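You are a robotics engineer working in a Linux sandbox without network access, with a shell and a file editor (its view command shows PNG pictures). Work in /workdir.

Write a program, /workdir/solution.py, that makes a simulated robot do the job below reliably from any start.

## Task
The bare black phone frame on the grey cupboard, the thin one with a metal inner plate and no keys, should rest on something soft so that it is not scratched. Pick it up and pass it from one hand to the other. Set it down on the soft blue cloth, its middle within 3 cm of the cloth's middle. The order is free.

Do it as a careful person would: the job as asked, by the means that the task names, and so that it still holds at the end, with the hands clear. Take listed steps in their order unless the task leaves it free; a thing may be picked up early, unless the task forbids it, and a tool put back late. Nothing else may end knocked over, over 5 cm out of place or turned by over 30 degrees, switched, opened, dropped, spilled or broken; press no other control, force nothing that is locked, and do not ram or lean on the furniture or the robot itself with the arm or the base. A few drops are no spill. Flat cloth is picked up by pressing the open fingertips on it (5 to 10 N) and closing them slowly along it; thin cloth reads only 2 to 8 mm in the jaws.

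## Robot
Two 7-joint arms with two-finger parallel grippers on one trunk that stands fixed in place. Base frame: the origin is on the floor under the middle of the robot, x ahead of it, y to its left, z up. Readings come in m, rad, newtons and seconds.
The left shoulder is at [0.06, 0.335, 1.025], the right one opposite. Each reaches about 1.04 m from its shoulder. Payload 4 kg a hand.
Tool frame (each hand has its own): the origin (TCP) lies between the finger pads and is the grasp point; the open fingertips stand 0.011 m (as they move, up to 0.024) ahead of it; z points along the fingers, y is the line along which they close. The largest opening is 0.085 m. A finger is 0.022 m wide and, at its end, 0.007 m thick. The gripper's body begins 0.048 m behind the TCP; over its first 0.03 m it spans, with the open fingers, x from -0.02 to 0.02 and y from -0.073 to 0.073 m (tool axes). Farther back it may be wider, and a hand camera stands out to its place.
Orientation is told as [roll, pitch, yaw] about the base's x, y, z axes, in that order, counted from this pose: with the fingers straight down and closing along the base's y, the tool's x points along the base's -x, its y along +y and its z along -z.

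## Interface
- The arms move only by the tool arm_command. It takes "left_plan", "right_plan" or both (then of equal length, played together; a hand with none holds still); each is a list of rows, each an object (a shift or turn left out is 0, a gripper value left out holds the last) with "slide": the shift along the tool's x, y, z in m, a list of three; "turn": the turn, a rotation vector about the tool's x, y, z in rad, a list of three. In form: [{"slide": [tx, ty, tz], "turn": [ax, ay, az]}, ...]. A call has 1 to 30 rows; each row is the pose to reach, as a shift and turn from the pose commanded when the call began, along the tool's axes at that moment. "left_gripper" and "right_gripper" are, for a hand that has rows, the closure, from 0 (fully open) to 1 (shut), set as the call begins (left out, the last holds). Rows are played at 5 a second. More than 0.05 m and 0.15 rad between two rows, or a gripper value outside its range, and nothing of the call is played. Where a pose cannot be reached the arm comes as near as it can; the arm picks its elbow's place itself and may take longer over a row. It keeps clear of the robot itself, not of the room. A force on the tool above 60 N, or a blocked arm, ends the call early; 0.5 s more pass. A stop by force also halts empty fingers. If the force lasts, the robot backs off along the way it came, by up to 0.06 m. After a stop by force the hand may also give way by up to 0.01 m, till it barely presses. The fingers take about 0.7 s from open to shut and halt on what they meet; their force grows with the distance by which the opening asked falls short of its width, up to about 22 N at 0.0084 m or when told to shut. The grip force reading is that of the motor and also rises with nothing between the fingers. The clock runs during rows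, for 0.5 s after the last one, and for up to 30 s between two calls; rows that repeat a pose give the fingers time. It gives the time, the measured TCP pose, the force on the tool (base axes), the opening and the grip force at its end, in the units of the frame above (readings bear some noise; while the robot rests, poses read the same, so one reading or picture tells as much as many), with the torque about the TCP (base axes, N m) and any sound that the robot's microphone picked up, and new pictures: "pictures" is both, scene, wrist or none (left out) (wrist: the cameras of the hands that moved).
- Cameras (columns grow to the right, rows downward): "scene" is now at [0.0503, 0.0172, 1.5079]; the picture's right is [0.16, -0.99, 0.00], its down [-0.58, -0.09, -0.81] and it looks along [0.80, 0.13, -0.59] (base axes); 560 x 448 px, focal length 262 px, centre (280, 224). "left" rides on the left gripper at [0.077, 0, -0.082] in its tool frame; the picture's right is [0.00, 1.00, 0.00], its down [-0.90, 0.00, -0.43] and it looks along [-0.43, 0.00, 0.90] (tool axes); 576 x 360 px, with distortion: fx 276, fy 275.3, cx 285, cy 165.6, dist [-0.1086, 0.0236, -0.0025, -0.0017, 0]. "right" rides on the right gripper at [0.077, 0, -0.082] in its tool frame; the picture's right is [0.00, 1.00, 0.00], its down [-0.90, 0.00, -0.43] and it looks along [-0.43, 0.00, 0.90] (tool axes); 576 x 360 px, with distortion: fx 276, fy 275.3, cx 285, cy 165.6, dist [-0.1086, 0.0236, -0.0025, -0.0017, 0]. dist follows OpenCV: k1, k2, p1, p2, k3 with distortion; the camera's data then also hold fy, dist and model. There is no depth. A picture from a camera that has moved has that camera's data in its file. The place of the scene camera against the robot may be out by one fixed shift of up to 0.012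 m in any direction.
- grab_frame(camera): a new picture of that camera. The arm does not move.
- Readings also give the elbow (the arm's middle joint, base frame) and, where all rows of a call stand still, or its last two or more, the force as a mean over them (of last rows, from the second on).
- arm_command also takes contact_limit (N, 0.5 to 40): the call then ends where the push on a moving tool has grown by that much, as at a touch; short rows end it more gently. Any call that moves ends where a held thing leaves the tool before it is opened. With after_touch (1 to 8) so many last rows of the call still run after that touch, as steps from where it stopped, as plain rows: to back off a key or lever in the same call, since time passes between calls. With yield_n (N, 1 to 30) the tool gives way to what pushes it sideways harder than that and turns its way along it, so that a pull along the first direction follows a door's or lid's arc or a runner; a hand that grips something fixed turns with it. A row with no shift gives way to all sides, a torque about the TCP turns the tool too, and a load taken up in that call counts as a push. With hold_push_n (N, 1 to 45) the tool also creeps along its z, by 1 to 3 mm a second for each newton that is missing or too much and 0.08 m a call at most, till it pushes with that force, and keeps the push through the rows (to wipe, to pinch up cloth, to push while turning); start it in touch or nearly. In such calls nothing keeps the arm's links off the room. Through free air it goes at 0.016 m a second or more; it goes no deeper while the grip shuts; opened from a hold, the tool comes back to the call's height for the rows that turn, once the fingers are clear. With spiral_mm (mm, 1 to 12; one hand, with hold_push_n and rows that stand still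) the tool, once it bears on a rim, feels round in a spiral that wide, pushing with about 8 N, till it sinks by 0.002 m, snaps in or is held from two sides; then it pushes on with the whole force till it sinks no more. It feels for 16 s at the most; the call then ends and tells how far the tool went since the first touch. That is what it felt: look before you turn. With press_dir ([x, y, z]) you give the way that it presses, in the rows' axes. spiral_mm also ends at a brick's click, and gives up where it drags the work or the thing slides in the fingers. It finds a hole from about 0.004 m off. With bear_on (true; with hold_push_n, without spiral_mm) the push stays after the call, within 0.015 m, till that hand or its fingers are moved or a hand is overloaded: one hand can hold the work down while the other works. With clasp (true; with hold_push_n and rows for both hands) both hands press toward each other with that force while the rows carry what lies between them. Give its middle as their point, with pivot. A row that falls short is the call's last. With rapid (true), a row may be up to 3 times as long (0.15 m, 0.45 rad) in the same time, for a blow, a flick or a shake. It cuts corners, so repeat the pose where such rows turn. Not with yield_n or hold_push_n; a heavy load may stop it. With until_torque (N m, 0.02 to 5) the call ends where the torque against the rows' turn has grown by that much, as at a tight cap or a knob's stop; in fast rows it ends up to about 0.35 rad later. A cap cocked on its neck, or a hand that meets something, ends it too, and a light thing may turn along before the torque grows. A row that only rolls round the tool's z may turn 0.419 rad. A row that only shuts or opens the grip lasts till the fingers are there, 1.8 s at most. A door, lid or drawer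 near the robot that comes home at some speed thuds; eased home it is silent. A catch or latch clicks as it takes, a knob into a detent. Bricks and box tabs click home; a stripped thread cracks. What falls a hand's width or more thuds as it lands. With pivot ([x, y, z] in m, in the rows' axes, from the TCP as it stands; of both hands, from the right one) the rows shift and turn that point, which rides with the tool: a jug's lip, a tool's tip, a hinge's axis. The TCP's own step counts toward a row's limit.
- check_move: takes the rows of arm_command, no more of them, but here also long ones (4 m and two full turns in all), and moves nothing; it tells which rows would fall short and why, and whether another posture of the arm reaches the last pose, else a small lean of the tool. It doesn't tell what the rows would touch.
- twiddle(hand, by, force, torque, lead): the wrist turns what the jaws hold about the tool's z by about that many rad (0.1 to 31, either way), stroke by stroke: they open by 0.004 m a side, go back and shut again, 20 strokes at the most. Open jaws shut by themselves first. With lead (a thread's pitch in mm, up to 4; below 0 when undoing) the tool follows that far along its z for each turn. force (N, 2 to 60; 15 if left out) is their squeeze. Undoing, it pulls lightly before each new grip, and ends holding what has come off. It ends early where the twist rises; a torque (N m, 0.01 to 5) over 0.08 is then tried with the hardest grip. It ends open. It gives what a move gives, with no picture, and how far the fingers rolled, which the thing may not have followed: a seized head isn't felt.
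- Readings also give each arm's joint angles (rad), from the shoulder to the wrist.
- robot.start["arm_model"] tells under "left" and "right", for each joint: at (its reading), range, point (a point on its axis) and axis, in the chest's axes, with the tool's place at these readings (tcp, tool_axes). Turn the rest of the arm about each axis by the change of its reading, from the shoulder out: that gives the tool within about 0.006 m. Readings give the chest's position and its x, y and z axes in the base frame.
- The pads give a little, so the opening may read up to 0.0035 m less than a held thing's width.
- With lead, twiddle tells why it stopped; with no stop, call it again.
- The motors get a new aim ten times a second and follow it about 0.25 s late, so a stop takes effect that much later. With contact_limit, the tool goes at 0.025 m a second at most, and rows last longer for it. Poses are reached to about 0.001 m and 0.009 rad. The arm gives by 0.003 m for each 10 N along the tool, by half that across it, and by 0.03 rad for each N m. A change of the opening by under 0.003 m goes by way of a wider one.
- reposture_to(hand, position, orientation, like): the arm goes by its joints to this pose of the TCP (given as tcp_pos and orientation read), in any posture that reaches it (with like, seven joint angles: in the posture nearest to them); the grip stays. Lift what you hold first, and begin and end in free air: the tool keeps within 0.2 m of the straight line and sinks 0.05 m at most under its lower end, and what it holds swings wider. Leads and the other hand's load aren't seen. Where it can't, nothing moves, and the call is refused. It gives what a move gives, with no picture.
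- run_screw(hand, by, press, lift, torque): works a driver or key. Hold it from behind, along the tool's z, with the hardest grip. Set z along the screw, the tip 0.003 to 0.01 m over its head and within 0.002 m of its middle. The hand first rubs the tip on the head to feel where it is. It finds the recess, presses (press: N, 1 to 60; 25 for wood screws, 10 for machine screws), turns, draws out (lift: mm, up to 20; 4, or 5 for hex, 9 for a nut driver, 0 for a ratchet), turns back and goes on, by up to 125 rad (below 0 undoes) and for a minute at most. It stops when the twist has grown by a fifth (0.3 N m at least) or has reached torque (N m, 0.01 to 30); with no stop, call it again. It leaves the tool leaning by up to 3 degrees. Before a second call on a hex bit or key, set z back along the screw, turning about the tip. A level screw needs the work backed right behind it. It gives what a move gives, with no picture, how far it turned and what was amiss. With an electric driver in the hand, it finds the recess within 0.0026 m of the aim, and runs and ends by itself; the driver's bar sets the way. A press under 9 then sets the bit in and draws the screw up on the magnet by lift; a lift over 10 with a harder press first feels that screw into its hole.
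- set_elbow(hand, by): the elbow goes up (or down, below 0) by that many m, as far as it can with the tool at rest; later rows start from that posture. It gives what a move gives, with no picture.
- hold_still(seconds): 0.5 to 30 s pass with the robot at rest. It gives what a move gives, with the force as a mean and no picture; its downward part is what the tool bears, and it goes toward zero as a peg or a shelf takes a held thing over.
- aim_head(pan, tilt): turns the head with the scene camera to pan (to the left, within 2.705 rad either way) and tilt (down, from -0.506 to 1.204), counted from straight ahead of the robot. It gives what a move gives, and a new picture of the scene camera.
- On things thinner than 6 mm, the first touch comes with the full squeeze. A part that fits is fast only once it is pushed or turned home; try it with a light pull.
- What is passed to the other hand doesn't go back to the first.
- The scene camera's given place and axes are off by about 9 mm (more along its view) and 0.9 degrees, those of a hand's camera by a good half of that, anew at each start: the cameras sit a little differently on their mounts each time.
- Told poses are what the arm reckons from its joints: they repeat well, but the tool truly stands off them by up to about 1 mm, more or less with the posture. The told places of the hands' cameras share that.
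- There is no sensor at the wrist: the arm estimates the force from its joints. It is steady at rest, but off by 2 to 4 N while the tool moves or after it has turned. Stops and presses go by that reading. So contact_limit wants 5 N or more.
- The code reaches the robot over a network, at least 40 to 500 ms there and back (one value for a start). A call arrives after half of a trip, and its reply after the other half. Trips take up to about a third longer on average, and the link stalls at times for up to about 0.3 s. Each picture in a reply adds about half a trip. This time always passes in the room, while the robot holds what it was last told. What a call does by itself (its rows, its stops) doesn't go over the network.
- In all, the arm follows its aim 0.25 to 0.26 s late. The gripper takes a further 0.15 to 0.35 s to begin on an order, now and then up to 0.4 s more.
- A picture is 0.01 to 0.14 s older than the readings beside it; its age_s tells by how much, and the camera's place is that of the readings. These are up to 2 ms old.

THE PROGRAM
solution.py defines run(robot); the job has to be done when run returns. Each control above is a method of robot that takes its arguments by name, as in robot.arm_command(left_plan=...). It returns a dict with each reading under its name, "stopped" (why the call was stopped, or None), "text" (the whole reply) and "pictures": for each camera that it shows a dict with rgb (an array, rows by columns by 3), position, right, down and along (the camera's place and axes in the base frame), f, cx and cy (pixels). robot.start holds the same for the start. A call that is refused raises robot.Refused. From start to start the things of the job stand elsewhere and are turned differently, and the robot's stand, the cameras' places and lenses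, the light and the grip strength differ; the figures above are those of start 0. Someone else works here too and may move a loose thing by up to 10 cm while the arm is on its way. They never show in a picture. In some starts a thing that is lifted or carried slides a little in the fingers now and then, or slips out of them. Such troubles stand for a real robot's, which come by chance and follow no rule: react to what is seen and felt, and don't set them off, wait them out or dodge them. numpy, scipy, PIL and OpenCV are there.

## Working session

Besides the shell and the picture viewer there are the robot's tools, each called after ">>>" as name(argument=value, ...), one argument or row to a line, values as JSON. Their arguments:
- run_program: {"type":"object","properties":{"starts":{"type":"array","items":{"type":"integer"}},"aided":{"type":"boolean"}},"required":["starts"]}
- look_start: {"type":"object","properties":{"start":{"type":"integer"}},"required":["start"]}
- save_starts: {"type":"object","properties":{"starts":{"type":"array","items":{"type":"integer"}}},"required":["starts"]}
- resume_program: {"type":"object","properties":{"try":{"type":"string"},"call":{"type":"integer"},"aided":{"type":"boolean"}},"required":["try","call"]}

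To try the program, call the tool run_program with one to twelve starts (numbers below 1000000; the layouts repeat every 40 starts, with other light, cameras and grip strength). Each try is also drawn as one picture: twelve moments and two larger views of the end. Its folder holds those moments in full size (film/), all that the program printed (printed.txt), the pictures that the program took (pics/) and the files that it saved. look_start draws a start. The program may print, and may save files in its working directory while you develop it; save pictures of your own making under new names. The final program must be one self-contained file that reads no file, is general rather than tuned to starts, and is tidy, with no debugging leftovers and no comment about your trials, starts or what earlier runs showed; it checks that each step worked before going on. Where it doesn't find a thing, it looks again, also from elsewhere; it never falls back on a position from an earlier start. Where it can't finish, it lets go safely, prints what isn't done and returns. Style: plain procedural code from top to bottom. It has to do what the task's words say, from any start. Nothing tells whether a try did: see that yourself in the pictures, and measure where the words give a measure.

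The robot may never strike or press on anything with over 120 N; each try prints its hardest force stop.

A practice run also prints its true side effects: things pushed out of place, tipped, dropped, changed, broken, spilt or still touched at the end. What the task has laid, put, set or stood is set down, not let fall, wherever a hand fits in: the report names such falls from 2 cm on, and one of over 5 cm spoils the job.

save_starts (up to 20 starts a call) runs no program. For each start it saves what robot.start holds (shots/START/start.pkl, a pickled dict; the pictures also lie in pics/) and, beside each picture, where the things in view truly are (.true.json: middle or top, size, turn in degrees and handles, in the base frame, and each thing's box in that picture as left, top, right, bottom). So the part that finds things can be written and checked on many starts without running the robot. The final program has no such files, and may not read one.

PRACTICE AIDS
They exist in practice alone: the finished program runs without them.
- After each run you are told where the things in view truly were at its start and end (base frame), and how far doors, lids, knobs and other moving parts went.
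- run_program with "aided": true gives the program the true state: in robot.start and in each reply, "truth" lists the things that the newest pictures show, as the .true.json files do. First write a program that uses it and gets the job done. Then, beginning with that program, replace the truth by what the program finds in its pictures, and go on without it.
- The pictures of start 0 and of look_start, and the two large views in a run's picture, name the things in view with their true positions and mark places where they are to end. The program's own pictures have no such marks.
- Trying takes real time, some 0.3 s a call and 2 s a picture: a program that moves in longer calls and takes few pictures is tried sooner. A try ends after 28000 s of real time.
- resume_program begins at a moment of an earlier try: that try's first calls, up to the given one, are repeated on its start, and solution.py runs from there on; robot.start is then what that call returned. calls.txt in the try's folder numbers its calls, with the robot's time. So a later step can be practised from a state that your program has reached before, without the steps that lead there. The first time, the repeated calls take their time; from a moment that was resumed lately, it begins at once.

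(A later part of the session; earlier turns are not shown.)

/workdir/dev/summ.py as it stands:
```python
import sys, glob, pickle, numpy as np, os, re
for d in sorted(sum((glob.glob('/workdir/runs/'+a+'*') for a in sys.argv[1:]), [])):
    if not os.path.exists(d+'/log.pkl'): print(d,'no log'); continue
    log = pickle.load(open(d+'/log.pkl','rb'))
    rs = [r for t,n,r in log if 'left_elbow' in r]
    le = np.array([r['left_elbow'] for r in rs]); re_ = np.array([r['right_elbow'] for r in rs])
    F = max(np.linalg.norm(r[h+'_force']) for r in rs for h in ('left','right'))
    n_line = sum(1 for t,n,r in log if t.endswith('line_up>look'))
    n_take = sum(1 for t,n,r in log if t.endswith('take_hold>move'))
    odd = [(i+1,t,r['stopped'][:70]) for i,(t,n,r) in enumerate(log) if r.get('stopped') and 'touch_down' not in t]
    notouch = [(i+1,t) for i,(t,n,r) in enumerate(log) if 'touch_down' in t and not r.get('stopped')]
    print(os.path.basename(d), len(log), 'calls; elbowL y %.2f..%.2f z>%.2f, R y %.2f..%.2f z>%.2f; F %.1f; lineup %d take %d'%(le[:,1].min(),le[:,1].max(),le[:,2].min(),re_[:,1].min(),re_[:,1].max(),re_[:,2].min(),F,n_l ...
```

>>> run_program(
  starts=[2,3,4,6,8,9,10,11,12,13,14,15],
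  aided=true,
)

```text
start 2: the program ran to its end; ended at 122 s after 67 calls; force stops 0; side effects: none; picture: runs/011_start2/film.png
truly, at the start (base frame, m): phone frame middle [0.81, 0.157, 0.803], turned -90.0 degrees; wiping cloth middle [0.724, -0.123, 0.803], its own corners [[0.65, -0.054, 0.805], [0.656, -0.191, 0.803], [0.793, -0.19, 0.803], [0.787, -0.052, 0.803]], 100% lying open; steel dish middle [0.73, -0.29, 0.818], turned -90.0 degrees; flat battery middle [0.718, 0.26, 0.802], turned -94.0 degrees; new battery middle [0.718, 0.35, 0.802], turned -84.0 degrees; battery charger middle [0.89, -0.06, 0.813], turned -90.0 degrees
truly, at the end (base frame, m): phone frame middle [0.725, -0.122, 0.808], turned 90.0 degrees; wiping cloth middle [0.724, -0.123, 0.803], its own corners [[0.651, -0.054, 0.805], [0.656, -0.191, 0.803], [0.794, -0.19, 0.803], [0.788, -0.052, 0.803]], 100% lying open; steel dish middle [0.73, -0.29, 0.818], turned -90.0 degrees; flat battery middle [0.718, 0.26, 0.802], turned -94.0 degrees; new battery middle [0.718, 0.35, 0.802], turned -84.0 degrees; speakers drawer middle [0.969, 0.165, 1.026], slid to -0.0 (shut 0.0, open 0.113); flex strips drawer middle [0.969, 0.165, 0.974], slid to 0.0 (shut 0.0, open 0.113); sim trays drawer middle [0.969, 0.254, 1.026], slid to 0.0 (shut 0.0, open 0.113); buzzers drawer middle [0.969, 0.076, 1.026], slid to 0.0 (shut 0.0, open 0.113); ports drawer middle [0.969, 0.254, 0.974], slid to 0.0 (shut 0.0, open 0.113); antennas drawer middle [0.969, 0.165, 0.922], slid to -0.0 (shut 0.0, open 0.113); shields drawer middle [0.969, 0.076, 0.974], slid to -0.0 (shut 0.0, open 0.113); mics drawer middle [0.969, 0.254, 0.922], slid to 0.0 (shut 0.0, open 0.113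); sockets drawer middle [0.969, 0.076, 0.922], slid to -0.0 (shut 0.0, open 0.113); lenses drawer middle [0.969, 0.165, 0.87], slid to -0.0 (shut 0.0, open 0.113); screws drawer middle [0.969, 0.343, 1.026], slid to 0.0 (shut 0.0, open 0.113)
truly, parts that move: speakers drawer slides from 0 (shut) to 113 (open) mm: -0 at the start, -0 to -0 on the way, -0 at the end; flex strips drawer slides from 0 (shut) to 113 (open) mm: 0 at the start, 0 to 0 on the way, 0 at the end; sim trays drawer slides from 0 (shut) to 113 (open) mm: 0 at the start, 0 to 0 on the way, 0 at the end; buzzers drawer slides from 0 (shut) to 113 (open) mm: 0 at the start, 0 to 0 on the way, 0 at the end; ports drawer slides from 0 (shut) to 113 (open) mm: 0 at the start, 0 to 0 on the way, 0 at the end; antennas drawer slides from 0 (shut) to 113 (open) mm: -0 at the start, -0 to -0 on the way, -0 at the end; shields drawer slides from 0 (shut) to 113 (open) mm: -0 at the start, -0 to -0 on the way, -0 at the end; mics drawer slides from 0 (shut) to 113 (open) mm: 0 at the start, 0 to 0 on the way, 0 at the end
Done: the frame changed hands and lies 0.1 cm from the cloth's middle.

start 3: the program ran to its end; ended at 102 s after 61 calls; force stops 0; side effects: none; picture: runs/011_start3/film.png
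truly, at the start (base frame, m): phone frame middle [0.742, 0.104, 0.803], turned -90.0 degrees; wiping cloth middle [0.724, -0.072, 0.803], its own corners [[0.65, -0.004, 0.805], [0.656, -0.141, 0.803], [0.793, -0.14, 0.803], [0.787, -0.002, 0.803]], 100% lying open; steel dish middle [0.73, -0.24, 0.818], turned -90.0 degrees
truly, at the end (base frame, m): phone frame middle [0.721, -0.073, 0.808], turned 90.0 degrees; wiping cloth middle [0.723, -0.073, 0.803], its own corners [[0.65, -0.004, 0.805], [0.656, -0.141, 0.803], [0.793, -0.14, 0.803], [0.787, -0.002, 0.803]], 100% lying open; steel dish middle [0.73, -0.24, 0.818], turned -90.0 degrees; flat battery middle [0.812, 0.31, 0.802], turned -94.0 degrees; buzzers drawer middle [0.969, 0.127, 1.026], slid to 0.0 (shut 0.0, open 0.113); speakers drawer middle [0.969, 0.216, 1.026], slid to -0.0 (shut 0.0, open 0.113); shields drawer middle [0.969, 0.127, 0.974], slid to -0.0 (shut 0.0, open 0.113); flex strips drawer middle [0.969, 0.216, 0.974], slid to 0.0 (shut 0.0, open 0.113); new battery middle [0.812, 0.4, 0.802], turned -84.0 degrees; sockets drawer middle [0.969, 0.127, 0.922], slid to -0.0 (shut 0.0, open 0.113); antennas drawer middle [0.969, 0.216, 0.922], slid to -0.0 (shut 0.0, open 0.113); sim trays drawer middle [0.969, 0.305, 1.026], slid to 0.0 (shut 0.0, open 0.113); ports drawer middle [0.969, 0.305, 0.974], slid to 0.0 (shut 0.0, open 0.113); battery charger middle [0.89, -0.01, 0.813], turned -90.0 degrees; picks drawer middle [0.969, 0.127, 0.87], slid to 0.0 (shut 0.0, open 0.113); lenses drawer middle [0.969, 0.216, 0.87], slid to -0.0 (shut 0.0, open 0.113)
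truly, parts that move: buzzers drawer slides from 0 (shut) to 113 (open) mm: 0 at the start, 0 to 0 on the way, 0 at the end; speakers drawer slides from 0 (shut) to 113 (open) mm: -0 at the start, -0 to -0 on the way, -0 at the end; shields drawer slides from 0 (shut) to 113 (open) mm: -0 at the start, -0 to -0 on the way, -0 at the end; flex strips drawer slides from 0 (shut) to 113 (open) mm: 0 at the start, 0 to 0 on the way, 0 at the end; sockets drawer slides from 0 (shut) to 113 (open) mm: -0 at the start, -0 to -0 on the way, -0 at the end; antennas drawer slides from 0 (shut) to 113 (open) mm: -0 at the start, -0 to -0 on the way, -0 at the end; sim trays drawer slides from 0 (shut) to 113 (open) mm: 0 at the start, 0 to 0 on the way, 0 at the end; ports drawer slides from 0 (shut) to 113 (open) mm: 0 at the start, 0 to 0 on the way, 0 at the end
Done: the frame changed hands and lies 0.3 cm from the cloth's middle.

start 4: the program ran to its end; ended at 98 s after 60 calls; force stops 0; side effects: none; picture: runs/011_start4/film.png
truly, at the start (base frame, m): phone frame middle [0.718, -0.027, 0.803], turned -90.0 degrees; wiping cloth middle [0.724, -0.172, 0.803], its own corners [[0.65, -0.104, 0.805], [0.656, -0.241, 0.803], [0.793, -0.24, 0.803], [0.787, -0.102, 0.803]], 100% lying open; steel dish middle [0.73, -0.34, 0.818], turned -90.0 degrees
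truly, at the end (base frame, m): phone frame middle [0.722, -0.174, 0.808], turned 90.0 degrees; wiping cloth middle [0.723, -0.173, 0.803], its own corners [[0.649, -0.106, 0.805], [0.656, -0.243, 0.803], [0.793, -0.24, 0.803], [0.786, -0.102, 0.803]], 100% lying open; steel dish middle [0.73, -0.34, 0.818], turned -90.0 degrees; flat battery middle [0.803, 0.21, 0.802], turned -94.0 degrees; new battery middle [0.803, 0.3, 0.802], turned -84.0 degrees; sim trays drawer middle [0.969, 0.205, 1.026], slid to 0.0 (shut 0.0, open 0.113); speakers drawer middle [0.969, 0.116, 1.026], slid to -0.0 (shut 0.0, open 0.113); ports drawer middle [0.969, 0.205, 0.974], slid to 0.0 (shut 0.0, open 0.113); flex strips drawer middle [0.969, 0.116, 0.974], slid to 0.0 (shut 0.0, open 0.113); mics drawer middle [0.969, 0.205, 0.922], slid to 0.0 (shut 0.0, open 0.113); antennas drawer middle [0.969, 0.116, 0.922], slid to -0.0 (shut 0.0, open 0.113); screws drawer middle [0.969, 0.294, 1.026], slid to 0.0 (shut 0.0, open 0.113); cameras drawer middle [0.969, 0.294, 0.974], slid to -0.0 (shut 0.0, open 0.113); buzzers drawer middle [0.969, 0.027, 1.026], slid to 0.0 (shut 0.0, open 0.113); battery charger middle [0.89, -0.11, 0.813], turned -90.0 degrees; shields drawer middle [0.969, 0.027, 0.974], slid to -0.0 (shut 0.0, open 0.113)
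truly, parts that move: speakers drawer slides from 0 (shut) to 113 (open) mm: -0 at the start, -0 to -0 on the way, -0 at the end; flex strips drawer slides from 0 (shut) to 113 (open) mm: 0 at the start, 0 to 0 on the way, 0 at the end; mics drawer slides from 0 (shut) to 113 (open) mm: 0 at the start, 0 to 0 on the way, 0 at the end; antennas drawer slides from 0 (shut) to 113 (open) mm: -0 at the start, -0 to -0 on the way, -0 at the end; screws drawer slides from 0 (shut) to 113 (open) mm: 0 at the start, 0 to 0 on the way, 0 at the end; cameras drawer slides from 0 (shut) to 113 (open) mm: -0 at the start, -0 to -0 on the way, -0 at the end; buzzers drawer slides from 0 (shut) to 113 (open) mm: 0 at the start, 0 to 0 on the way, 0 at the end; shields drawer slides from 0 (shut) to 113 (open) mm: -0 at the start, -0 to -0 on the way, -0 at the end
Done: the frame changed hands and lies 0.5 cm from the cloth's middle.

start 6: the program ran to its end; ended at 104 s after 65 calls; force stops 0; side effects: none; picture: runs/011_start6/film.png
truly, at the start (base frame, m): phone frame middle [0.837, 0.153, 0.803], turned -90.0 degrees; wiping cloth middle [0.774, -0.073, 0.803], its own corners [[0.7, -0.004, 0.805], [0.706, -0.141, 0.803], [0.843, -0.14, 0.803], [0.837, -0.002, 0.803]], 100% lying open; steel dish middle [0.78, -0.24, 0.818], turned -90.0 degrees
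truly, at the end (base frame, m): phone frame middle [0.777, -0.074, 0.808], turned 90.0 degrees; wiping cloth middle [0.774, -0.073, 0.803], its own corners [[0.701, -0.003, 0.805], [0.706, -0.141, 0.803], [0.844, -0.14, 0.803], [0.838, -0.002, 0.803]], 100% lying open; steel dish middle [0.78, -0.24, 0.818], turned -90.0 degrees; flat battery middle [0.857, 0.31, 0.802], turned -94.0 degrees; new battery middle [0.857, 0.4, 0.802], turned -84.0 degrees; speakers drawer middle [1.019, 0.215, 1.026], slid to -0.0 (shut 0.0, open 0.113); buzzers drawer middle [1.019, 0.126, 1.026], slid to 0.0 (shut 0.0, open 0.113); flex strips drawer middle [1.019, 0.215, 0.974], slid to 0.0 (shut 0.0, open 0.113); shields drawer middle [1.019, 0.126, 0.974], slid to -0.0 (shut 0.0, open 0.113)
truly, parts that move: buzzers drawer slides from 0 (shut) to 113 (open) mm: 0 at the start, 0 to 0 on the way, 0 at the end; speakers drawer slides from 0 (shut) to 113 (open) mm: -0 at the start, -0 to -0 on the way, -0 at the end; shields drawer slides from 0 (shut) to 113 (open) mm: -0 at the start, -0 to -0 on the way, -0 at the end; flex strips drawer slides from 0 (shut) to 113 (open) mm: 0 at the start, 0 to 0 on the way, 0 at the end; sockets drawer slides from 0 (shut) to 113 (open) mm: -0 at the start, -0 to -0 on the way, -0 at the end; picks drawer slides from 0 (shut) to 113 (open) mm: 0 at the start, 0 to 0 on the way, 0 at the end; antennas drawer slides from 0 (shut) to 113 (open) mm: -0 at the start, -0 to -0 on the way, -0 at the end; lenses drawer slides from 0 (shut) to 113 (open) mm: -0 at the start, -0 to -0 on the way, -0 at the end
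Done: the frame changed hands and lies 0.3 cm from the cloth's middle.

start 8: the program ran to its end; ended at 111 s after 67 calls; force stops 0; side effects: none; picture: runs/011_start8/film.png
truly, at the start (base frame, m): phone frame middle [0.784, 0.058, 0.803], turned -90.0 degrees; wiping cloth middle [0.724, -0.122, 0.803], its own corners [[0.65, -0.054, 0.805], [0.656, -0.191, 0.803], [0.793, -0.19, 0.803], [0.787, -0.052, 0.803]], 100% lying open; steel dish middle [0.73, -0.29, 0.818], turned -90.0 degrees; flat battery middle [0.75, 0.231, 0.802], turned -94.0 degrees; new battery middle [0.75, 0.321, 0.802], turned -84.0 degrees; blue keypad phone middle [0.95, -0.22, 0.806], turned -90.0 degrees; battery charger middle [0.89, -0.06, 0.813], turned -90.0 degrees
truly, at the end (base frame, m): phone frame middle [0.725, -0.125, 0.808], turned 91.0 degrees; wiping cloth middle [0.722, -0.125, 0.803], its own corners [[0.648, -0.057, 0.805], [0.655, -0.194, 0.803], [0.792, -0.19, 0.803], [0.785, -0.053, 0.803]], 100% lying open; steel dish middle [0.73, -0.29, 0.818], turned -90.0 degrees; flat battery middle [0.75, 0.231, 0.802], turned -94.0 degrees; new battery middle [0.75, 0.321, 0.802], turned -84.0 degrees; speakers drawer middle [0.969, 0.166, 1.026], slid to -0.0 (shut 0.0, open 0.113); flex strips drawer middle [0.969, 0.166, 0.974], slid to 0.0 (shut 0.0, open 0.113); sim trays drawer middle [0.969, 0.255, 1.026], slid to 0.0 (shut 0.0, open 0.113); buzzers drawer middle [0.969, 0.077, 1.026], slid to 0.0 (shut 0.0, open 0.113); ports drawer middle [0.969, 0.255, 0.974], slid to 0.0 (shut 0.0, open 0.113); shields drawer middle [0.969, 0.077, 0.974], slid to -0.0 (shut 0.0, open 0.113); antennas drawer middle [0.969, 0.166, 0.922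], slid to -0.0 (shut 0.0, open 0.113); mics drawer middle [0.969, 0.255, 0.922], slid to 0.0 (shut 0.0, open 0.113); sockets drawer middle [0.969, 0.077, 0.922], slid to -0.0 (shut 0.0, open 0.113); lenses drawer middle [0.969, 0.166, 0.87], slid to -0.0 (shut 0.0, open 0.113); screws drawer middle [0.969, 0.344, 1.026], slid to 0.0 (shut 0.0, open 0.113)
truly, parts that move: speakers drawer slides from 0 (shut) to 113 (open) mm: -0 at the start, -0 to -0 on the way, -0 at the end; flex strips drawer slides from 0 (shut) to 113 (open) mm: 0 at the start, 0 to 0 on the way, 0 at the end; sim trays drawer slides from 0 (shut) to 113 (open) mm: 0 at the start, 0 to 0 on the way, 0 at the end; buzzers drawer slides from 0 (shut) to 113 (open) mm: 0 at the start, 0 to 0 on the way, 0 at the end; ports drawer slides from 0 (shut) to 113 (open) mm: 0 at the start, 0 to 0 on the way, 0 at the end; antennas drawer slides from 0 (shut) to 113 (open) mm: -0 at the start, -0 to -0 on the way, -0 at the end; shields drawer slides from 0 (shut) to 113 (open) mm: -0 at the start, -0 to -0 on the way, -0 at the end; mics drawer slides from 0 (shut) to 113 (open) mm: 0 at the start, 0 to 0 on the way, 0 at the end
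Done: the frame changed hands and lies 0.5 cm from the cloth's middle.

start 9: the program ran to its end; ended at 108 s after 66 calls; force stops 0; side effects: none; picture: runs/011_start9/film.png
truly, at the start (base frame, m): phone frame middle [0.745, 0.065, 0.803], turned -90.0 degrees; wiping cloth middle [0.674, -0.173, 0.803], its own corners [[0.6, -0.104, 0.805], [0.606, -0.241, 0.803], [0.743, -0.24, 0.803], [0.737, -0.102, 0.803]], 100% lying open; flat battery middle [0.659, 0.21, 0.802], turned -94.0 degrees; new battery middle [0.659, 0.3, 0.802], turned -84.0 degrees; steel dish middle [0.68, -0.34, 0.818], turned -90.0 degrees; sim trays drawer middle [0.919, 0.204, 1.026], slid to 0.0 (shut 0.0, open 0.113); ports drawer middle [0.919, 0.204, 0.974], slid to 0.0 (shut 0.0, open 0.113); screws drawer middle [0.919, 0.293, 1.026], slid to 0.0 (shut 0.0, open 0.113); cameras drawer middle [0.919, 0.293, 0.974], slid to -0.0 (shut 0.0, open 0.113); speakers drawer middle [0.919, 0.115, 1.026], slid to -0.0 (shut 0.0, open 0.113); mics drawer middle [0.919, 0.204, 0.922], slid to 0.0 (shut 0.0, open 0.113); flex strips drawer middle [0.919, 0.115, 0.974], slid to 0.0 (shut 0.0, open 0.113); keys drawer middle [0.919, 0.293, 0.922], slid to 0.0 (shut 0.0, open 0.113); antennas drawer middle [0.919, 0.115, 0.922], slid to -0.0 (shut 0.0, open 0.113); fuses drawer middle [0.919, 0.204, 0.87], slid to 0.0 (shut 0.0, open 0.113); battery charger middle [0.84, -0.11, 0.813], turned -90.0 degrees
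truly, at the end (base frame, m): phone frame middle [0.675, -0.176, 0.808], turned 90.0 degrees; wiping cloth middle [0.673, -0.174, 0.803], its own corners [[0.599, -0.107, 0.805], [0.606, -0.243, 0.803], [0.743, -0.24, 0.803], [0.736, -0.103, 0.803]], 100% lying open; flat battery middle [0.659, 0.21, 0.802], turned -94.0 degrees; steel dish middle [0.68, -0.34, 0.818], turned -90.0 degrees; new battery middle [0.659, 0.3, 0.802], turned -84.0 degrees; sim trays drawer middle [0.919, 0.204, 1.026], slid to 0.0 (shut 0.0, open 0.113); speakers drawer middle [0.919, 0.115, 1.026], slid to -0.0 (shut 0.0, open 0.113); ports drawer middle [0.919, 0.204, 0.974], slid to 0.0 (shut 0.0, open 0.113); flex strips drawer middle [0.919, 0.115, 0.974], slid to 0.0 (shut 0.0, open 0.113); mics drawer middle [0.919, 0.204, 0.922], slid to 0.0 (shut 0.0, open 0.113); antennas drawer middle [0.919, 0.115, 0.922], slid to -0.0 (shut 0.0, open 0.113); screws drawer middle [0.919, 0.293, 1.026], slid to 0.0 (shut 0.0, open 0.113); antenna board middle [0.915, 0.101, 0.914], turned -15.0 degrees; cameras drawer middle [0.919, 0.293, 0.974], slid to -0.0 (shut 0.0, open 0.113); buzzers drawer middle [0.919, 0.026, 1.026], slid to 0.0 (shut 0.0, open 0.113); shields drawer middle [0.919, 0.026, 0.974], slid to -0.0 (shut 0.0, open 0.113)
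truly, parts that move: sim trays drawer slides from 0 (shut) to 113 (open) mm: 0 at the start, 0 to 0 on the way, 0 at the end; ports drawer slides from 0 (shut) to 113 (open) mm: 0 at the start, 0 to 0 on the way, 0 at the end; screws drawer slides from 0 (shut) to 113 (open) mm: 0 at the start, 0 to 0 on the way, 0 at the end; cameras drawer slides from 0 (shut) to 113 (open) mm: -0 at the start, -0 to -0 on the way, -0 at the end; speakers drawer slides from 0 (shut) to 113 (open) mm: -0 at the start, -0 to -0 on the way, -0 at the end; mics drawer slides from 0 (shut) to 113 (open) mm: 0 at the start, 0 to 0 on the way, 0 at the end; flex strips drawer slides from 0 (shut) to 113 (open) mm: 0 at the start, 0 to 0 on the way, 0 at the end; keys drawer slides from 0 (shut) to 113 (open) mm: 0 at the start, 0 to 0 on the way, 0 at the end
Done: the frame changed hands and lies 0.7 cm from the cloth's middle.

start 10: the program ran to its end; ended at 96 s after 61 calls; force stops 0; side effects: none; picture: runs/011_start10/film.png
truly, at the start (base frame, m): phone frame middle [0.769, 0.066, 0.803], turned -90.0 degrees; wiping cloth middle [0.724, -0.123, 0.803], its own corners [[0.65, -0.054, 0.805], [0.656, -0.191, 0.803], [0.793, -0.19, 0.803], [0.787, -0.052, 0.803]], 100% lying open; steel dish middle [0.73, -0.29, 0.818], turned -90.0 degrees
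truly, at the end (base frame, m): phone frame middle [0.723, -0.122, 0.808], turned 90.0 degrees; wiping cloth middle [0.723, -0.123, 0.803], its own corners [[0.65, -0.054, 0.805], [0.656, -0.192, 0.803], [0.793, -0.19, 0.803], [0.787, -0.052, 0.803]], 100% lying open; steel dish middle [0.73, -0.29, 0.818], turned -90.0 degrees; flat battery middle [0.827, 0.26, 0.802], turned -94.0 degrees; new battery middle [0.827, 0.35, 0.802], turned -84.0 degrees; speakers drawer middle [0.969, 0.165, 1.026], slid to -0.0 (shut 0.0, open 0.113); flex strips drawer middle [0.969, 0.165, 0.974], slid to 0.0 (shut 0.0, open 0.113); sim trays drawer middle [0.969, 0.254, 1.026], slid to 0.0 (shut 0.0, open 0.113); buzzers drawer middle [0.969, 0.076, 1.026], slid to 0.0 (shut 0.0, open 0.113); ports drawer middle [0.969, 0.254, 0.974], slid to 0.0 (shut 0.0, open 0.113); antennas drawer middle [0.969, 0.165, 0.922], slid to -0.0 (shut 0.0, open 0.113); shields drawer middle [0.969, 0.076, 0.974], slid to -0.0 (shut 0.0, open 0.113); mics drawer middle [0.969, 0.254, 0.922], slid to 0.0 (shut 0.0, open 0.113); sockets drawer middle [0.969, 0.076, 0.922], slid to -0.0 (shut 0.0, open 0.113); lenses drawer middle [0.969, 0.165, 0.87], slid to -0.0 (shut 0.0, open 0.113); camera lens cover middle [0.965, 0.151, 0.861], turned 133.0 degrees
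truly, parts that move: speakers drawer slides from 0 (shut) to 113 (open) mm: -0 at the start, -0 to -0 on the way, -0 at the end; flex strips drawer slides from 0 (shut) to 113 (open) mm: 0 at the start, 0 to 0 on the way, 0 at the end; sim trays drawer slides from 0 (shut) to 113 (open) mm: 0 at the start, 0 to 0 on the way, 0 at the end; buzzers drawer slides from 0 (shut) to 113 (open) mm: 0 at the start, 0 to 0 on the way, 0 at the end; ports drawer slides from 0 (shut) to 113 (open) mm: 0 at the start, 0 to 0 on the way, 0 at the end; antennas drawer slides from 0 (shut) to 113 (open) mm: -0 at the start, -0 to -0 on the way, -0 at the end; shields drawer slides from 0 (shut) to 113 (open) mm: -0 at the start, -0 to -0 on the way, -0 at the end; mics drawer slides from 0 (shut) to 113 (open) mm: 0 at the start, 0 to 0 on the way, 0 at the end
Done: the frame changed hands and lies 0.8 cm from the cloth's middle.

start 11: the program ran to its end; ended at 102 s after 60 calls; force stops 0; side effects: none; picture: runs/011_start11/film.png
truly, at the start (base frame, m): phone frame middle [0.731, 0.031, 0.803], turned -90.0 degrees; wiping cloth middle [0.724, -0.173, 0.803], its own corners [[0.65, -0.104, 0.805], [0.656, -0.241, 0.803], [0.793, -0.24, 0.803], [0.787, -0.102, 0.803]], 100% lying open; flat battery middle [0.75, 0.161, 0.802], turned -94.0 degrees; new battery middle [0.75, 0.251, 0.802], turned -84.0 degrees; steel dish middle [0.73, -0.34, 0.818], turned -90.0 degrees
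truly, at the end (base frame, m): phone frame middle [0.722, -0.175, 0.808], turned 91.0 degrees; wiping cloth middle [0.722, -0.175, 0.803], its own corners [[0.648, -0.107, 0.805], [0.655, -0.243, 0.803], [0.792, -0.241, 0.803], [0.785, -0.103, 0.803]], 100% lying open; flat battery middle [0.75, 0.161, 0.802], turned -94.0 degrees; steel dish middle [0.73, -0.34, 0.818], turned -90.0 degrees; new battery middle [0.75, 0.251, 0.802], turned -84.0 degrees; sim trays drawer middle [0.969, 0.204, 1.026], slid to 0.0 (shut 0.0, open 0.113); speakers drawer middle [0.969, 0.115, 1.026], slid to -0.0 (shut 0.0, open 0.113); ports drawer middle [0.969, 0.204, 0.974], slid to 0.0 (shut 0.0, open 0.113); flex strips drawer middle [0.969, 0.115, 0.974], slid to 0.0 (shut 0.0, open 0.113); mics drawer middle [0.969, 0.204, 0.922], slid to 0.0 (shut 0.0, open 0.113); antennas drawer middle [0.969, 0.115, 0.922], slid to -0.0 (shut 0.0, open 0.113); screws drawer middle [0.969, 0.293, 1.026], slid to 0.0 (shut 0.0, open 0.113); cameras drawer middle [0.969, 0.293, 0.974], slid to -0.0 (shut 0.0, open 0.113); buzzers drawer middle [0.969, 0.026, 1.026], slid to 0.0 (shut 0.0, open 0.113); battery charger middle [0.89, -0.11, 0.813], turned -90.0 degrees; shields drawer middle [0.969, 0.026, 0.974], slid to -0.0 (shut 0.0, open 0.113)
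truly, parts that move: sim trays drawer slides from 0 (shut) to 113 (open) mm: 0 at the start, 0 to 0 on the way, 0 at the end; speakers drawer slides from 0 (shut) to 113 (open) mm: -0 at the start, -0 to -0 on the way, -0 at the end; ports drawer slides from 0 (shut) to 113 (open) mm: 0 at the start, 0 to 0 on the way, 0 at the end; flex strips drawer slides from 0 (shut) to 113 (open) mm: 0 at the start, 0 to 0 on the way, 0 at the end; mics drawer slides from 0 (shut) to 113 (open) mm: 0 at the start, 0 to 0 on the way, 0 at the end; screws drawer slides from 0 (shut) to 113 (open) mm: 0 at the start, 0 to 0 on the way, 0 at the end; antennas drawer slides from 0 (shut) to 113 (open) mm: -0 at the start, -0 to -0 on the way, -0 at the end; cameras drawer slides from 0 (shut) to 113 (open) mm: -0 at the start, -0 to -0 on the way, -0 at the end
Done: the frame changed hands and lies 0.7 cm from the cloth's middle.

start 12: the program ran to its end; ended at 97 s after 60 calls; force stops 0; side effects: none; picture: runs/011_start12/film.png
truly, at the start (base frame, m): phone frame middle [0.827, 0.054, 0.803], turned -90.0 degrees; wiping cloth middle [0.724, -0.173, 0.803], its own corners [[0.65, -0.104, 0.805], [0.656, -0.241, 0.803], [0.793, -0.24, 0.803], [0.787, -0.102, 0.803]], 100% lying open; steel dish middle [0.73, -0.34, 0.818], turned -90.0 degrees; flat battery middle [0.75, 0.177, 0.802], turned -94.0 degrees; new battery middle [0.75, 0.267, 0.802], turned -84.0 degrees
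truly, at the end (base frame, m): phone frame middle [0.722, -0.171, 0.808], turned 89.0 degrees; wiping cloth middle [0.721, -0.17, 0.803], its own corners [[0.649, -0.1, 0.805], [0.653, -0.237, 0.803], [0.79, -0.238, 0.803], [0.786, -0.101, 0.803]], 100% lying open; flat battery middle [0.75, 0.177, 0.802], turned -94.0 degrees; steel dish middle [0.73, -0.34, 0.818], turned -90.0 degrees; new battery middle [0.75, 0.267, 0.802], turned -84.0 degrees; sim trays drawer middle [0.969, 0.204, 1.026], slid to 0.0 (shut 0.0, open 0.113); speakers drawer middle [0.969, 0.115, 1.026], slid to -0.0 (shut 0.0, open 0.113); ports drawer middle [0.969, 0.204, 0.974], slid to 0.0 (shut 0.0, open 0.113); flex strips drawer middle [0.969, 0.115, 0.974], slid to 0.0 (shut 0.0, open 0.113); mics drawer middle [0.969, 0.204, 0.922], slid to 0.0 (shut 0.0, open 0.113); antennas drawer middle [0.969, 0.115, 0.922], slid to -0.0 (shut 0.0, open 0.113); screws drawer middle [0.969, 0.293, 1.026], slid to 0.0 (shut 0.0, open 0.113); cameras drawer middle [0.969, 0.293, 0.974], slid to -0.0 (shut 0.0, open 0.113); buzzers drawer middle [0.969, 0.026, 1.026], slid to 0.0 (shut 0.0, open 0.113); battery charger middle [0.89, -0.11, 0.813], turned -90.0 degrees; shields drawer middle [0.969, 0.026, 0.974], slid to -0.0 (shut 0.0, open 0.113)
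truly, parts that move: sim trays drawer slides from 0 (shut) to 113 (open) mm: 0 at the start, 0 to 0 on the way, 0 at the end; speakers drawer slides from 0 (shut) to 113 (open) mm: -0 at the start, -0 to -0 on the way, -0 at the end; ports drawer slides from 0 (shut) to 113 (open) mm: 0 at the start, 0 to 0 on the way, 0 at the end; flex strips drawer slides from 0 (shut) to 113 (open) mm: 0 at the start, 0 to 0 on the way, 0 at the end; mics drawer slides from 0 (shut) to 113 (open) mm: 0 at the start, 0 to 0 on the way, 0 at the end; antennas drawer slides from 0 (shut) to 113 (open) mm: -0 at the start, -0 to -0 on the way, -0 at the end; buzzers drawer slides from 0 (shut) to 113 (open) mm: 0 at the start, 0 to 0 on the way, 0 at the end; shields drawer slides from 0 (shut) to 113 (open) mm: -0 at the start, -0 to -0 on the way, -0 at the end
Done: the frame changed hands and lies 0.0 cm from the cloth's middle.

start 13: the program ran to its end; ended at 111 s after 61 calls; force stops 0; side effects: none; picture: runs/011_start13/film.png
truly, at the start (base frame, m): phone frame middle [0.769, 0.038, 0.803], turned -90.0 degrees; wiping cloth middle [0.774, -0.173, 0.803], its own corners [[0.7, -0.104, 0.805], [0.706, -0.241, 0.803], [0.843, -0.24, 0.803], [0.837, -0.102, 0.803]], 100% lying open; steel dish middle [0.78, -0.34, 0.818], turned -90.0 degrees
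truly, at the end (base frame, m): phone frame middle [0.774, -0.173, 0.808], turned 90.0 degrees; wiping cloth middle [0.774, -0.173, 0.803], its own corners [[0.701, -0.106, 0.805], [0.706, -0.239, 0.804], [0.843, -0.24, 0.803], [0.838, -0.102, 0.803]], 100% lying open; steel dish middle [0.78, -0.34, 0.818], turned -90.0 degrees; flat battery middle [0.856, 0.21, 0.802], turned -94.0 degrees; new battery middle [0.856, 0.3, 0.802], turned -84.0 degrees; sim trays drawer middle [1.019, 0.204, 1.026], slid to 0.0 (shut 0.0, open 0.113); speakers drawer middle [1.019, 0.115, 1.026], slid to -0.0 (shut 0.0, open 0.113); ports drawer middle [1.019, 0.204, 0.974], slid to 0.0 (shut 0.0, open 0.113); flex strips drawer middle [1.019, 0.115, 0.974], slid to 0.0 (shut 0.0, open 0.113)
truly, parts that move: sim trays drawer slides from 0 (shut) to 113 (open) mm: 0 at the start, 0 to 0 on the way, 0 at the end; speakers drawer slides from 0 (shut) to 113 (open) mm: -0 at the start, -0 to -0 on the way, -0 at the end; ports drawer slides from 0 (shut) to 113 (open) mm: 0 at the start, 0 to 0 on the way, 0 at the end; flex strips drawer slides from 0 (shut) to 113 (open) mm: 0 at the start, 0 to 0 on the way, 0 at the end; sockets drawer slides from 0 (shut) to 113 (open) mm: -0 at the start, -0 to -0 on the way, -0 at the end; picks drawer slides from 0 (shut) to 113 (open) mm: 0 at the start, 0 to 0 on the way, 0 at the end; shields drawer slides from 0 (shut) to 113 (open) mm: -0 at the start, -0 to -0 on the way, -0 at the end; antennas drawer slides from 0 (shut) to 113 (open) mm: -0 at the start, -0 to -0 on the way, -0 at the end
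Done: the frame changed hands and lies 0.4 cm from the cloth's middle.

start 14: the program ran to its end; ended at 159 s after 110 calls; force stops 0; side effects: none; picture: runs/011_start14/film.png
truly, at the start (base frame, m): phone frame middle [0.796, 0.089, 0.803], turned -90.0 degrees; wiping cloth middle [0.724, -0.123, 0.803], its own corners [[0.65, -0.054, 0.805], [0.656, -0.191, 0.803], [0.793, -0.19, 0.803], [0.787, -0.052, 0.803]], 100% lying open; flat battery middle [0.75, 0.29, 0.802], turned -94.0 degrees; steel dish middle [0.73, -0.29, 0.818], turned -90.0 degrees; new battery middle [0.75, 0.38, 0.802], turned -84.0 degrees
truly, at the end (base frame, m): phone frame middle [0.726, -0.125, 0.808], turned 90.0 degrees; wiping cloth middle [0.723, -0.123, 0.803], its own corners [[0.65, -0.055, 0.805], [0.656, -0.192, 0.803], [0.793, -0.19, 0.803], [0.787, -0.052, 0.803]], 100% lying open; steel dish middle [0.73, -0.29, 0.818], turned -90.0 degrees; flat battery middle [0.75, 0.29, 0.802], turned -94.0 degrees; new battery middle [0.75, 0.38, 0.802], turned -84.0 degrees; speakers drawer middle [0.969, 0.165, 1.026], slid to -0.0 (shut 0.0, open 0.113); flex strips drawer middle [0.969, 0.165, 0.974], slid to 0.0 (shut 0.0, open 0.113); sim trays drawer middle [0.969, 0.254, 1.026], slid to 0.0 (shut 0.0, open 0.113); buzzers drawer middle [0.969, 0.076, 1.026], slid to 0.0 (shut 0.0, open 0.113); ports drawer middle [0.969, 0.254, 0.974], slid to 0.0 (shut 0.0, open 0.113); antennas drawer middle [0.969, 0.165, 0.922], slid to -0.0 (shut 0.0, open 0.113); shields drawer middle [0.969, 0.076, 0.974], slid to -0.0 (shut 0.0, open 0.113); mics drawer middle [0.969, 0.254, 0.922], slid to 0.0 (shut 0.0, open 0.113); sockets drawer middle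 [0.969, 0.076, 0.922], slid to -0.0 (shut 0.0, open 0.113); lenses drawer middle [0.969, 0.165, 0.87], slid to -0.0 (shut 0.0, open 0.113); camera lens cover middle [0.965, 0.151, 0.861], turned 133.0 degrees
truly, parts that move: speakers drawer slides from 0 (shut) to 113 (open) mm: -0 at the start, -0 to -0 on the way, -0 at the end; flex strips drawer slides from 0 (shut) to 113 (open) mm: 0 at the start, 0 to 0 on the way, 0 at the end; sim trays drawer slides from 0 (shut) to 113 (open) mm: 0 at the start, 0 to 0 on the way, 0 at the end; buzzers drawer slides from 0 (shut) to 113 (open) mm: 0 at the start, 0 to 0 on the way, 0 at the end; ports drawer slides from 0 (shut) to 113 (open) mm: 0 at the start, 0 to 0 on the way, 0 at the end; antennas drawer slides from 0 (shut) to 113 (open) mm: -0 at the start, -0 to -0 on the way, -0 at the end; shields drawer slides from 0 (shut) to 113 (open) mm: -0 at the start, -0 to -0 on the way, -0 at the end; mics drawer slides from 0 (shut) to 113 (open) mm: 0 at the start, 0 to 0 on the way, 0 at the end
Setback: stopped in row 10 (left hand): the held thing left the tool; the commanded pose is now the measured one
Setback: stopped in row 9 (left hand): the held thing left the tool; the commanded pose is now the measured one
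Done: the frame changed hands and lies 0.4 cm from the cloth's middle.

start 15: the program ran to its end; ended at 116 s after 72 calls; force stops 0; side effects: none; picture: runs/011_start15/film.png
truly, at the start (base frame, m): phone frame middle [0.746, 0.138, 0.803], turned -90.0 degrees; wiping cloth middle [0.674, -0.123, 0.803], its own corners [[0.6, -0.054, 0.805], [0.606, -0.191, 0.803], [0.743, -0.19, 0.803], [0.737, -0.052, 0.803]], 100% lying open; steel dish middle [0.68, -0.29, 0.818], turned -90.0 degrees; flat battery middle [0.7, 0.217, 0.802], turned -94.0 degrees; new battery middle [0.7, 0.307, 0.802], turned -84.0 degrees; battery charger middle [0.84, -0.06, 0.813], turned -90.0 degrees; sim trays drawer middle [0.919, 0.254, 1.026], slid to 0.0 (shut 0.0, open 0.113); ports drawer middle [0.919, 0.254, 0.974], slid to 0.0 (shut 0.0, open 0.113); speakers drawer middle [0.919, 0.165, 1.026], slid to -0.0 (shut 0.0, open 0.113); mics drawer middle [0.919, 0.254, 0.922], slid to 0.0 (shut 0.0, open 0.113); flex strips drawer middle [0.919, 0.165, 0.974], slid to 0.0 (shut 0.0, open 0.113); blue keypad phone middle [0.9, -0.22, 0.806], turned -90.0 degrees; screws drawer middle [0.919, 0.343, 1.026], slid to 0.0 (shut 0.0, open 0.113); cameras drawer middle [0.919, 0.343, 0.974], slid to -0.0 (shut 0.0, open 0.113); antennas drawer middle [0.919, 0.165, 0.922], slid to -0.0 (shut 0.0, open 0.113)
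truly, at the end (base frame, m): phone frame middle [0.673, -0.123, 0.808], turned 90.0 degrees; wiping cloth middle [0.674, -0.123, 0.803], its own corners [[0.6, -0.054, 0.805], [0.606, -0.191, 0.803], [0.743, -0.19, 0.803], [0.737, -0.052, 0.803]], 100% lying open; steel dish middle [0.68, -0.29, 0.818], turned -90.0 degrees; flat battery middle [0.7, 0.217, 0.802], turned -94.0 degrees; new battery middle [0.7, 0.307, 0.802], turned -84.0 degrees; speakers drawer middle [0.919, 0.165, 1.026], slid to -0.0 (shut 0.0, open 0.113); flex strips drawer middle [0.919, 0.165, 0.974], slid to 0.0 (shut 0.0, open 0.113); sim trays drawer middle [0.919, 0.254, 1.026], slid to 0.0 (shut 0.0, open 0.113); buzzers drawer middle [0.919, 0.076, 1.026], slid to 0.0 (shut 0.0, open 0.113); ports drawer middle [0.919, 0.254, 0.974], slid to 0.0 (shut 0.0, open 0.113); antenna board middle [0.915, 0.151, 0.914], turned -15.0 degrees; antennas drawer middle [0.919, 0.165, 0.922], slid to -0.0 (shut 0.0, open 0.113); shields drawer middle [0.919, 0.076, 0.974], slid to -0.0 (shut 0.0, open 0.113); mics drawer middle [0.919, 0.254, 0.922], slid to 0.0 (shut 0.0, open 0.113); sockets drawer middle [0.919, 0.076, 0.922], slid to -0.0 (shut 0.0, open 0.113); earphone socket middle [0.915, 0.062, 0.915], turned 22.0 degrees
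truly, parts that move: sim trays drawer slides from 0 (shut) to 113 (open) mm: 0 at the start, 0 to 0 on the way, 0 at the end; ports drawer slides from 0 (shut) to 113 (open) mm: 0 at the start, 0 to 0 on the way, 0 at the end; speakers drawer slides from 0 (shut) to 113 (open) mm: -0 at the start, -0 to -0 on the way, -0 at the end; mics drawer slides from 0 (shut) to 113 (open) mm: 0 at the start, 0 to 0 on the way, 0 at the end; flex strips drawer slides from 0 (shut) to 113 (open) mm: 0 at the start, 0 to 0 on the way, 0 at the end; screws drawer slides from 0 (shut) to 113 (open) mm: 0 at the start, 0 to 0 on the way, 0 at the end; cameras drawer slides from 0 (shut) to 113 (open) mm: -0 at the start, -0 to -0 on the way, -0 at the end; antennas drawer slides from 0 (shut) to 113 (open) mm: -0 at the start, -0 to -0 on the way, -0 at the end
Setback: the frame is no longer under the hand
Done: the frame changed hands and lies 0.8 cm from the cloth's middle.
```

```bash
cd /workdir/dev && python3 summ.py 011; echo; cut -c1-150 ../runs/011_start15/notes.txt | sed -n 9,36p; echo; cut -c1-150 ../runs/011_start14/notes.txt | grep -v -e '->' | grep -B7 -A6 -e 'carry>move.*stopped'
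```

```text
011_start10 61 calls; elbowL y 0.06..0.36 z>1.24, R y -0.43..-0.11 z>1.25; F 4.0; lineup 3 take 3  
011_start11 60 calls; elbowL y 0.03..0.37 z>1.22, R y -0.41..-0.16 z>1.25; F 5.9; lineup 3 take 3  
011_start12 60 calls; elbowL y 0.06..0.35 z>1.23, R y -0.43..-0.13 z>1.25; F 7.4; lineup 3 take 3  
011_start13 61 calls; elbowL y 0.05..0.35 z>1.07, R y -0.47..-0.14 z>1.21; F 4.1; lineup 3 take 3  
011_start14 110 calls; elbowL y 0.10..0.39 z>1.24, R y -0.39..-0.11 z>1.25; F 5.1; lineup 11 take 3 [(25, 'pick_up>move', 'stopped in row 10 (left hand): the held thing left the tool; the comma'), (50, 'carry>move', 'stopped in row 9 (left hand): the held thing left the tool; the comman')] 
011_start15 72 calls; elbowL y 0.03..0.35 z>1.25, R y -0.42..-0.11 z>1.29; F 6.8; lineup 6 take 3  
011_start2 67 calls; elbowL y 0.09..0.38 z>1.24, R y -0.37..-0.10 z>1.25; F 4.5; lineup 6 take 3  
011_start3 61 calls; elbowL y 0.06..0.35 z>1.24, R y -0.44..-0.05 z>1.26; F 5.6; lineup 3 take 3  
011_start4 60 calls; elbowL y 0.01..0.34 z>1.23, R y -0.41..-0.15 z>1.25; F 4.2; lineup 3 take 3  
011_start6 65 calls; elbowL y 0.16..0.36 z>1.19, R y -0.38..-0.07 z>1.22; F 9.6; lineup 5 take 3  
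011_start8 67 calls; elbowL y 0.06..0.40 z>1.23, R y -0.46..-0.11 z>1.26; F 5.3; lineup 6 take 3  
011_start9 66 calls; elbowL y 0.05..0.36 z>1.24, R y -0.46..-0.15 z>1.28; F 7.0; lineup 6 take 3  

8 locate_frame>views_from_posts>look left PIC ([0.746, 0.138, 0.803], -90.0, 0, [0.8, 0.806])
      -> find_lying_frame  ([0.7478, 0.1402, 0.8024], [0.1, 0.5, 0.5])
9 take_posture>move left t 30.1 [0.58, 0.17, 1.0301] w 0.0852 F [-0.8, -3.4, 2.1] el [0.12, 0.24, 1.43] 
10 pick_up>line_up>move left t 32.1 [0.6942, 0.1395, 0.9192] w 0.0852 F [-0.8, -3.6, 2.1] el [0.25, 0.15, 1.35] 
11 pick_up>line_up>look left PIC ([0.746, 0.138, 0.803], -90.0, 0, [0.8, 0.806])
      -> find_lying_frame  ([0.7463, 0.1383, 0.8026], [1.2, 0.4, 0.6])
12 pick_up>line_up>move left t 36.1 [0.6919, 0.1383, 0.8448] w 0.0752 F [1.2, -0.4, 1.0] el [0.27, 0.1, 1.31] 
13 pick_up>line_up>look left PIC ([0.681, 0.063, 0.803], -92.0, 0, [0.8, 0.806])
      -> find_lying_frame  None
14 pick_up>line_up>move left t 38.6 [0.6913, 0.1376, 0.9195] w 0.0752 F [0.9, 0.2, -0.5] el [0.25, 0.15, 1.36] 
15 pick_up>line_up>look left PIC ([0.681, 0.063, 0.803], -92.0, 0, [0.8, 0.806])
      -> find_lying_frame  None
16 let_go_safely>withdraw>move left t 40.7 [0.6912, 0.1373, 0.9253] w 0.0752 F [1.3, 0.3, -0.4] el [0.24, 0.16, 1.36] 
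17 let_go_safely>withdraw>set_fingers left t 42.0 [0.6915, 0.1382, 0.9253] w 0.0852 F [0.4, -0.2, -0.2] el [0.24, 0.16, 1.36] 
18 let_go_safely>withdraw>move left t 43.4 [0.5795, 0.1702, 1.0294] w 0.0852 F [1.6, 0.0, 0.6] el [0.12, 0.24, 1.43] 
19 locate_cloth>views_from_posts>look right PIC ([0.681, 0.063, 0.803], -92.0, 0, [0.8, 0.806])
      -> find_cloth  ([0.67, -0.126, 0.805], [0.0, 0.0, 0.0])
20 locate_frame>views_from_posts>look left PIC ([0.681, 0.063, 0.803], -92.0, 0, [0.8, 0.806])
      -> find_lying_frame  ([0.6839, 0.063, 0.7993], [-2.4, -1.1, -1.1])
21 take_posture>move left t 45.7 [0.5798, 0.1696, 1.0302] w 0.0852 F [1.0, 0.5, 0.3] el [0.12, 0.24, 1.43] 
22 pick_up>line_up>move left t 47.6 [0.6301, 0.0641, 0.9167] w 0.0852 F [-0.1, 0.0, -0.3] el [0.19, 0.1, 1.35] 
23 pick_up>line_up>look left PIC ([0.681, 0.063, 0.803], -92.0, 0, [0.8, 0.806])
      -> find_lying_frame  ([0.681, 0.0642, 0.8031], [-0.9, 0.8, -1.2])
24 pick_up>line_up>move left t 51.6 [0.6266, 0.0646, 0.8451] w 0.0752 F [1.1, 0.0, 0.5] el [0.2, 0.04, 1.3] 
25 pick_up>line_up>look left PIC ([0.681, 0.063, 0.803], -92.0, 0, [0.8, 0.806])
      -> find_lying_frame  ([0.6808, 0.0639, 0.8034], [-0.4, -0.2, -1.2])
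26 pick_up>line_up>move left t 53.4 [0.6268, 0.0652, 0.8283] w 0.0752 F [-0.4, -0.2, -0.2] el [0.21, 0.03, 1.28] 
27 pick_up>line_up>look left PIC ([0.681, 0.063, 0.803], -92.0, 0, [0.8, 0.806])

43 pick_up>set_fingers left t 76.9 [0.7024, 0.1606, 0.8202] w 0.0679 F [0.9, 1.8, 3.8] el [0.3, 0.11, 1.29] 
44 pick_up>see_held_frame>look left PIC ([0.758, 0.16, 0.803], -91.0, 0, [0.8, 0.806])
45 pick_up>move left t 79.8 [0.6772, 0.161, 0.8595] w 0.0679 F [1.7, 0.2, -0.2] el [0.27, 0.12, 1.33] 
46 pick_up>see_held_frame>look left PIC ([0.733, 0.16, 0.842], -91.0, 0, [0.839, 0.846])
47 locate_cloth>views_from_posts>look right PIC ([0.733, 0.16, 0.842], -91.0, 0, [0.839, 0.845])
48 carry>move left t 81.0 [0.6691, 0.1606, 0.8615] w 0.0679 F [1.7, 0.0, -0.2] el [0.26, 0.12, 1.33] 
49 carry>see_held_frame>look left PIC ([0.724, 0.16, 0.845], -91.0, 0, [0.841, 0.848])
50 carry>move left t 83.9 [0.6844, 0.0508, 0.8576] w 0.0 F [1.8, 0.2, 0.8] el [0.32, 0.17, 1.32] stopped in row 9 (left hand): the held thing left the
51 let_go_safely>withdraw>set_fingers left t 85.7 [0.6843, 0.051, 0.8573] w 0.0777 F [1.5, -0.1, 0.6] el [0.32, 0.17, 1.32] 
52 let_go_safely>withdraw>move left t 87.2 [0.6842, 0.0503, 0.9256] w 0.0777 F [2.1, 0.9, 0.5] el [0.29, 0.21, 1.36] 
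53 let_go_safely>withdraw>set_fingers left t 88.2 [0.6845, 0.0508, 0.9256] w 0.0851 F [1.9, 1.2, 0.6] el [0.29, 0.21, 1.36] 
54 let_go_safely>withdraw>move left t 90.7 [0.5791, 0.1699, 1.0295] w 0.0851 F [1.2, 1.7, 1.0] el [0.12, 0.26, 1.43] 
55 locate_cloth>views_from_posts>look right PIC ([0.719, 0.08, 0.803], -112.0, 0, [0.8, 0.806])
56 locate_frame>views_from_posts>look left PIC ([0.719, 0.08, 0.803], -112.0, 0, [0.8, 0.806])
```

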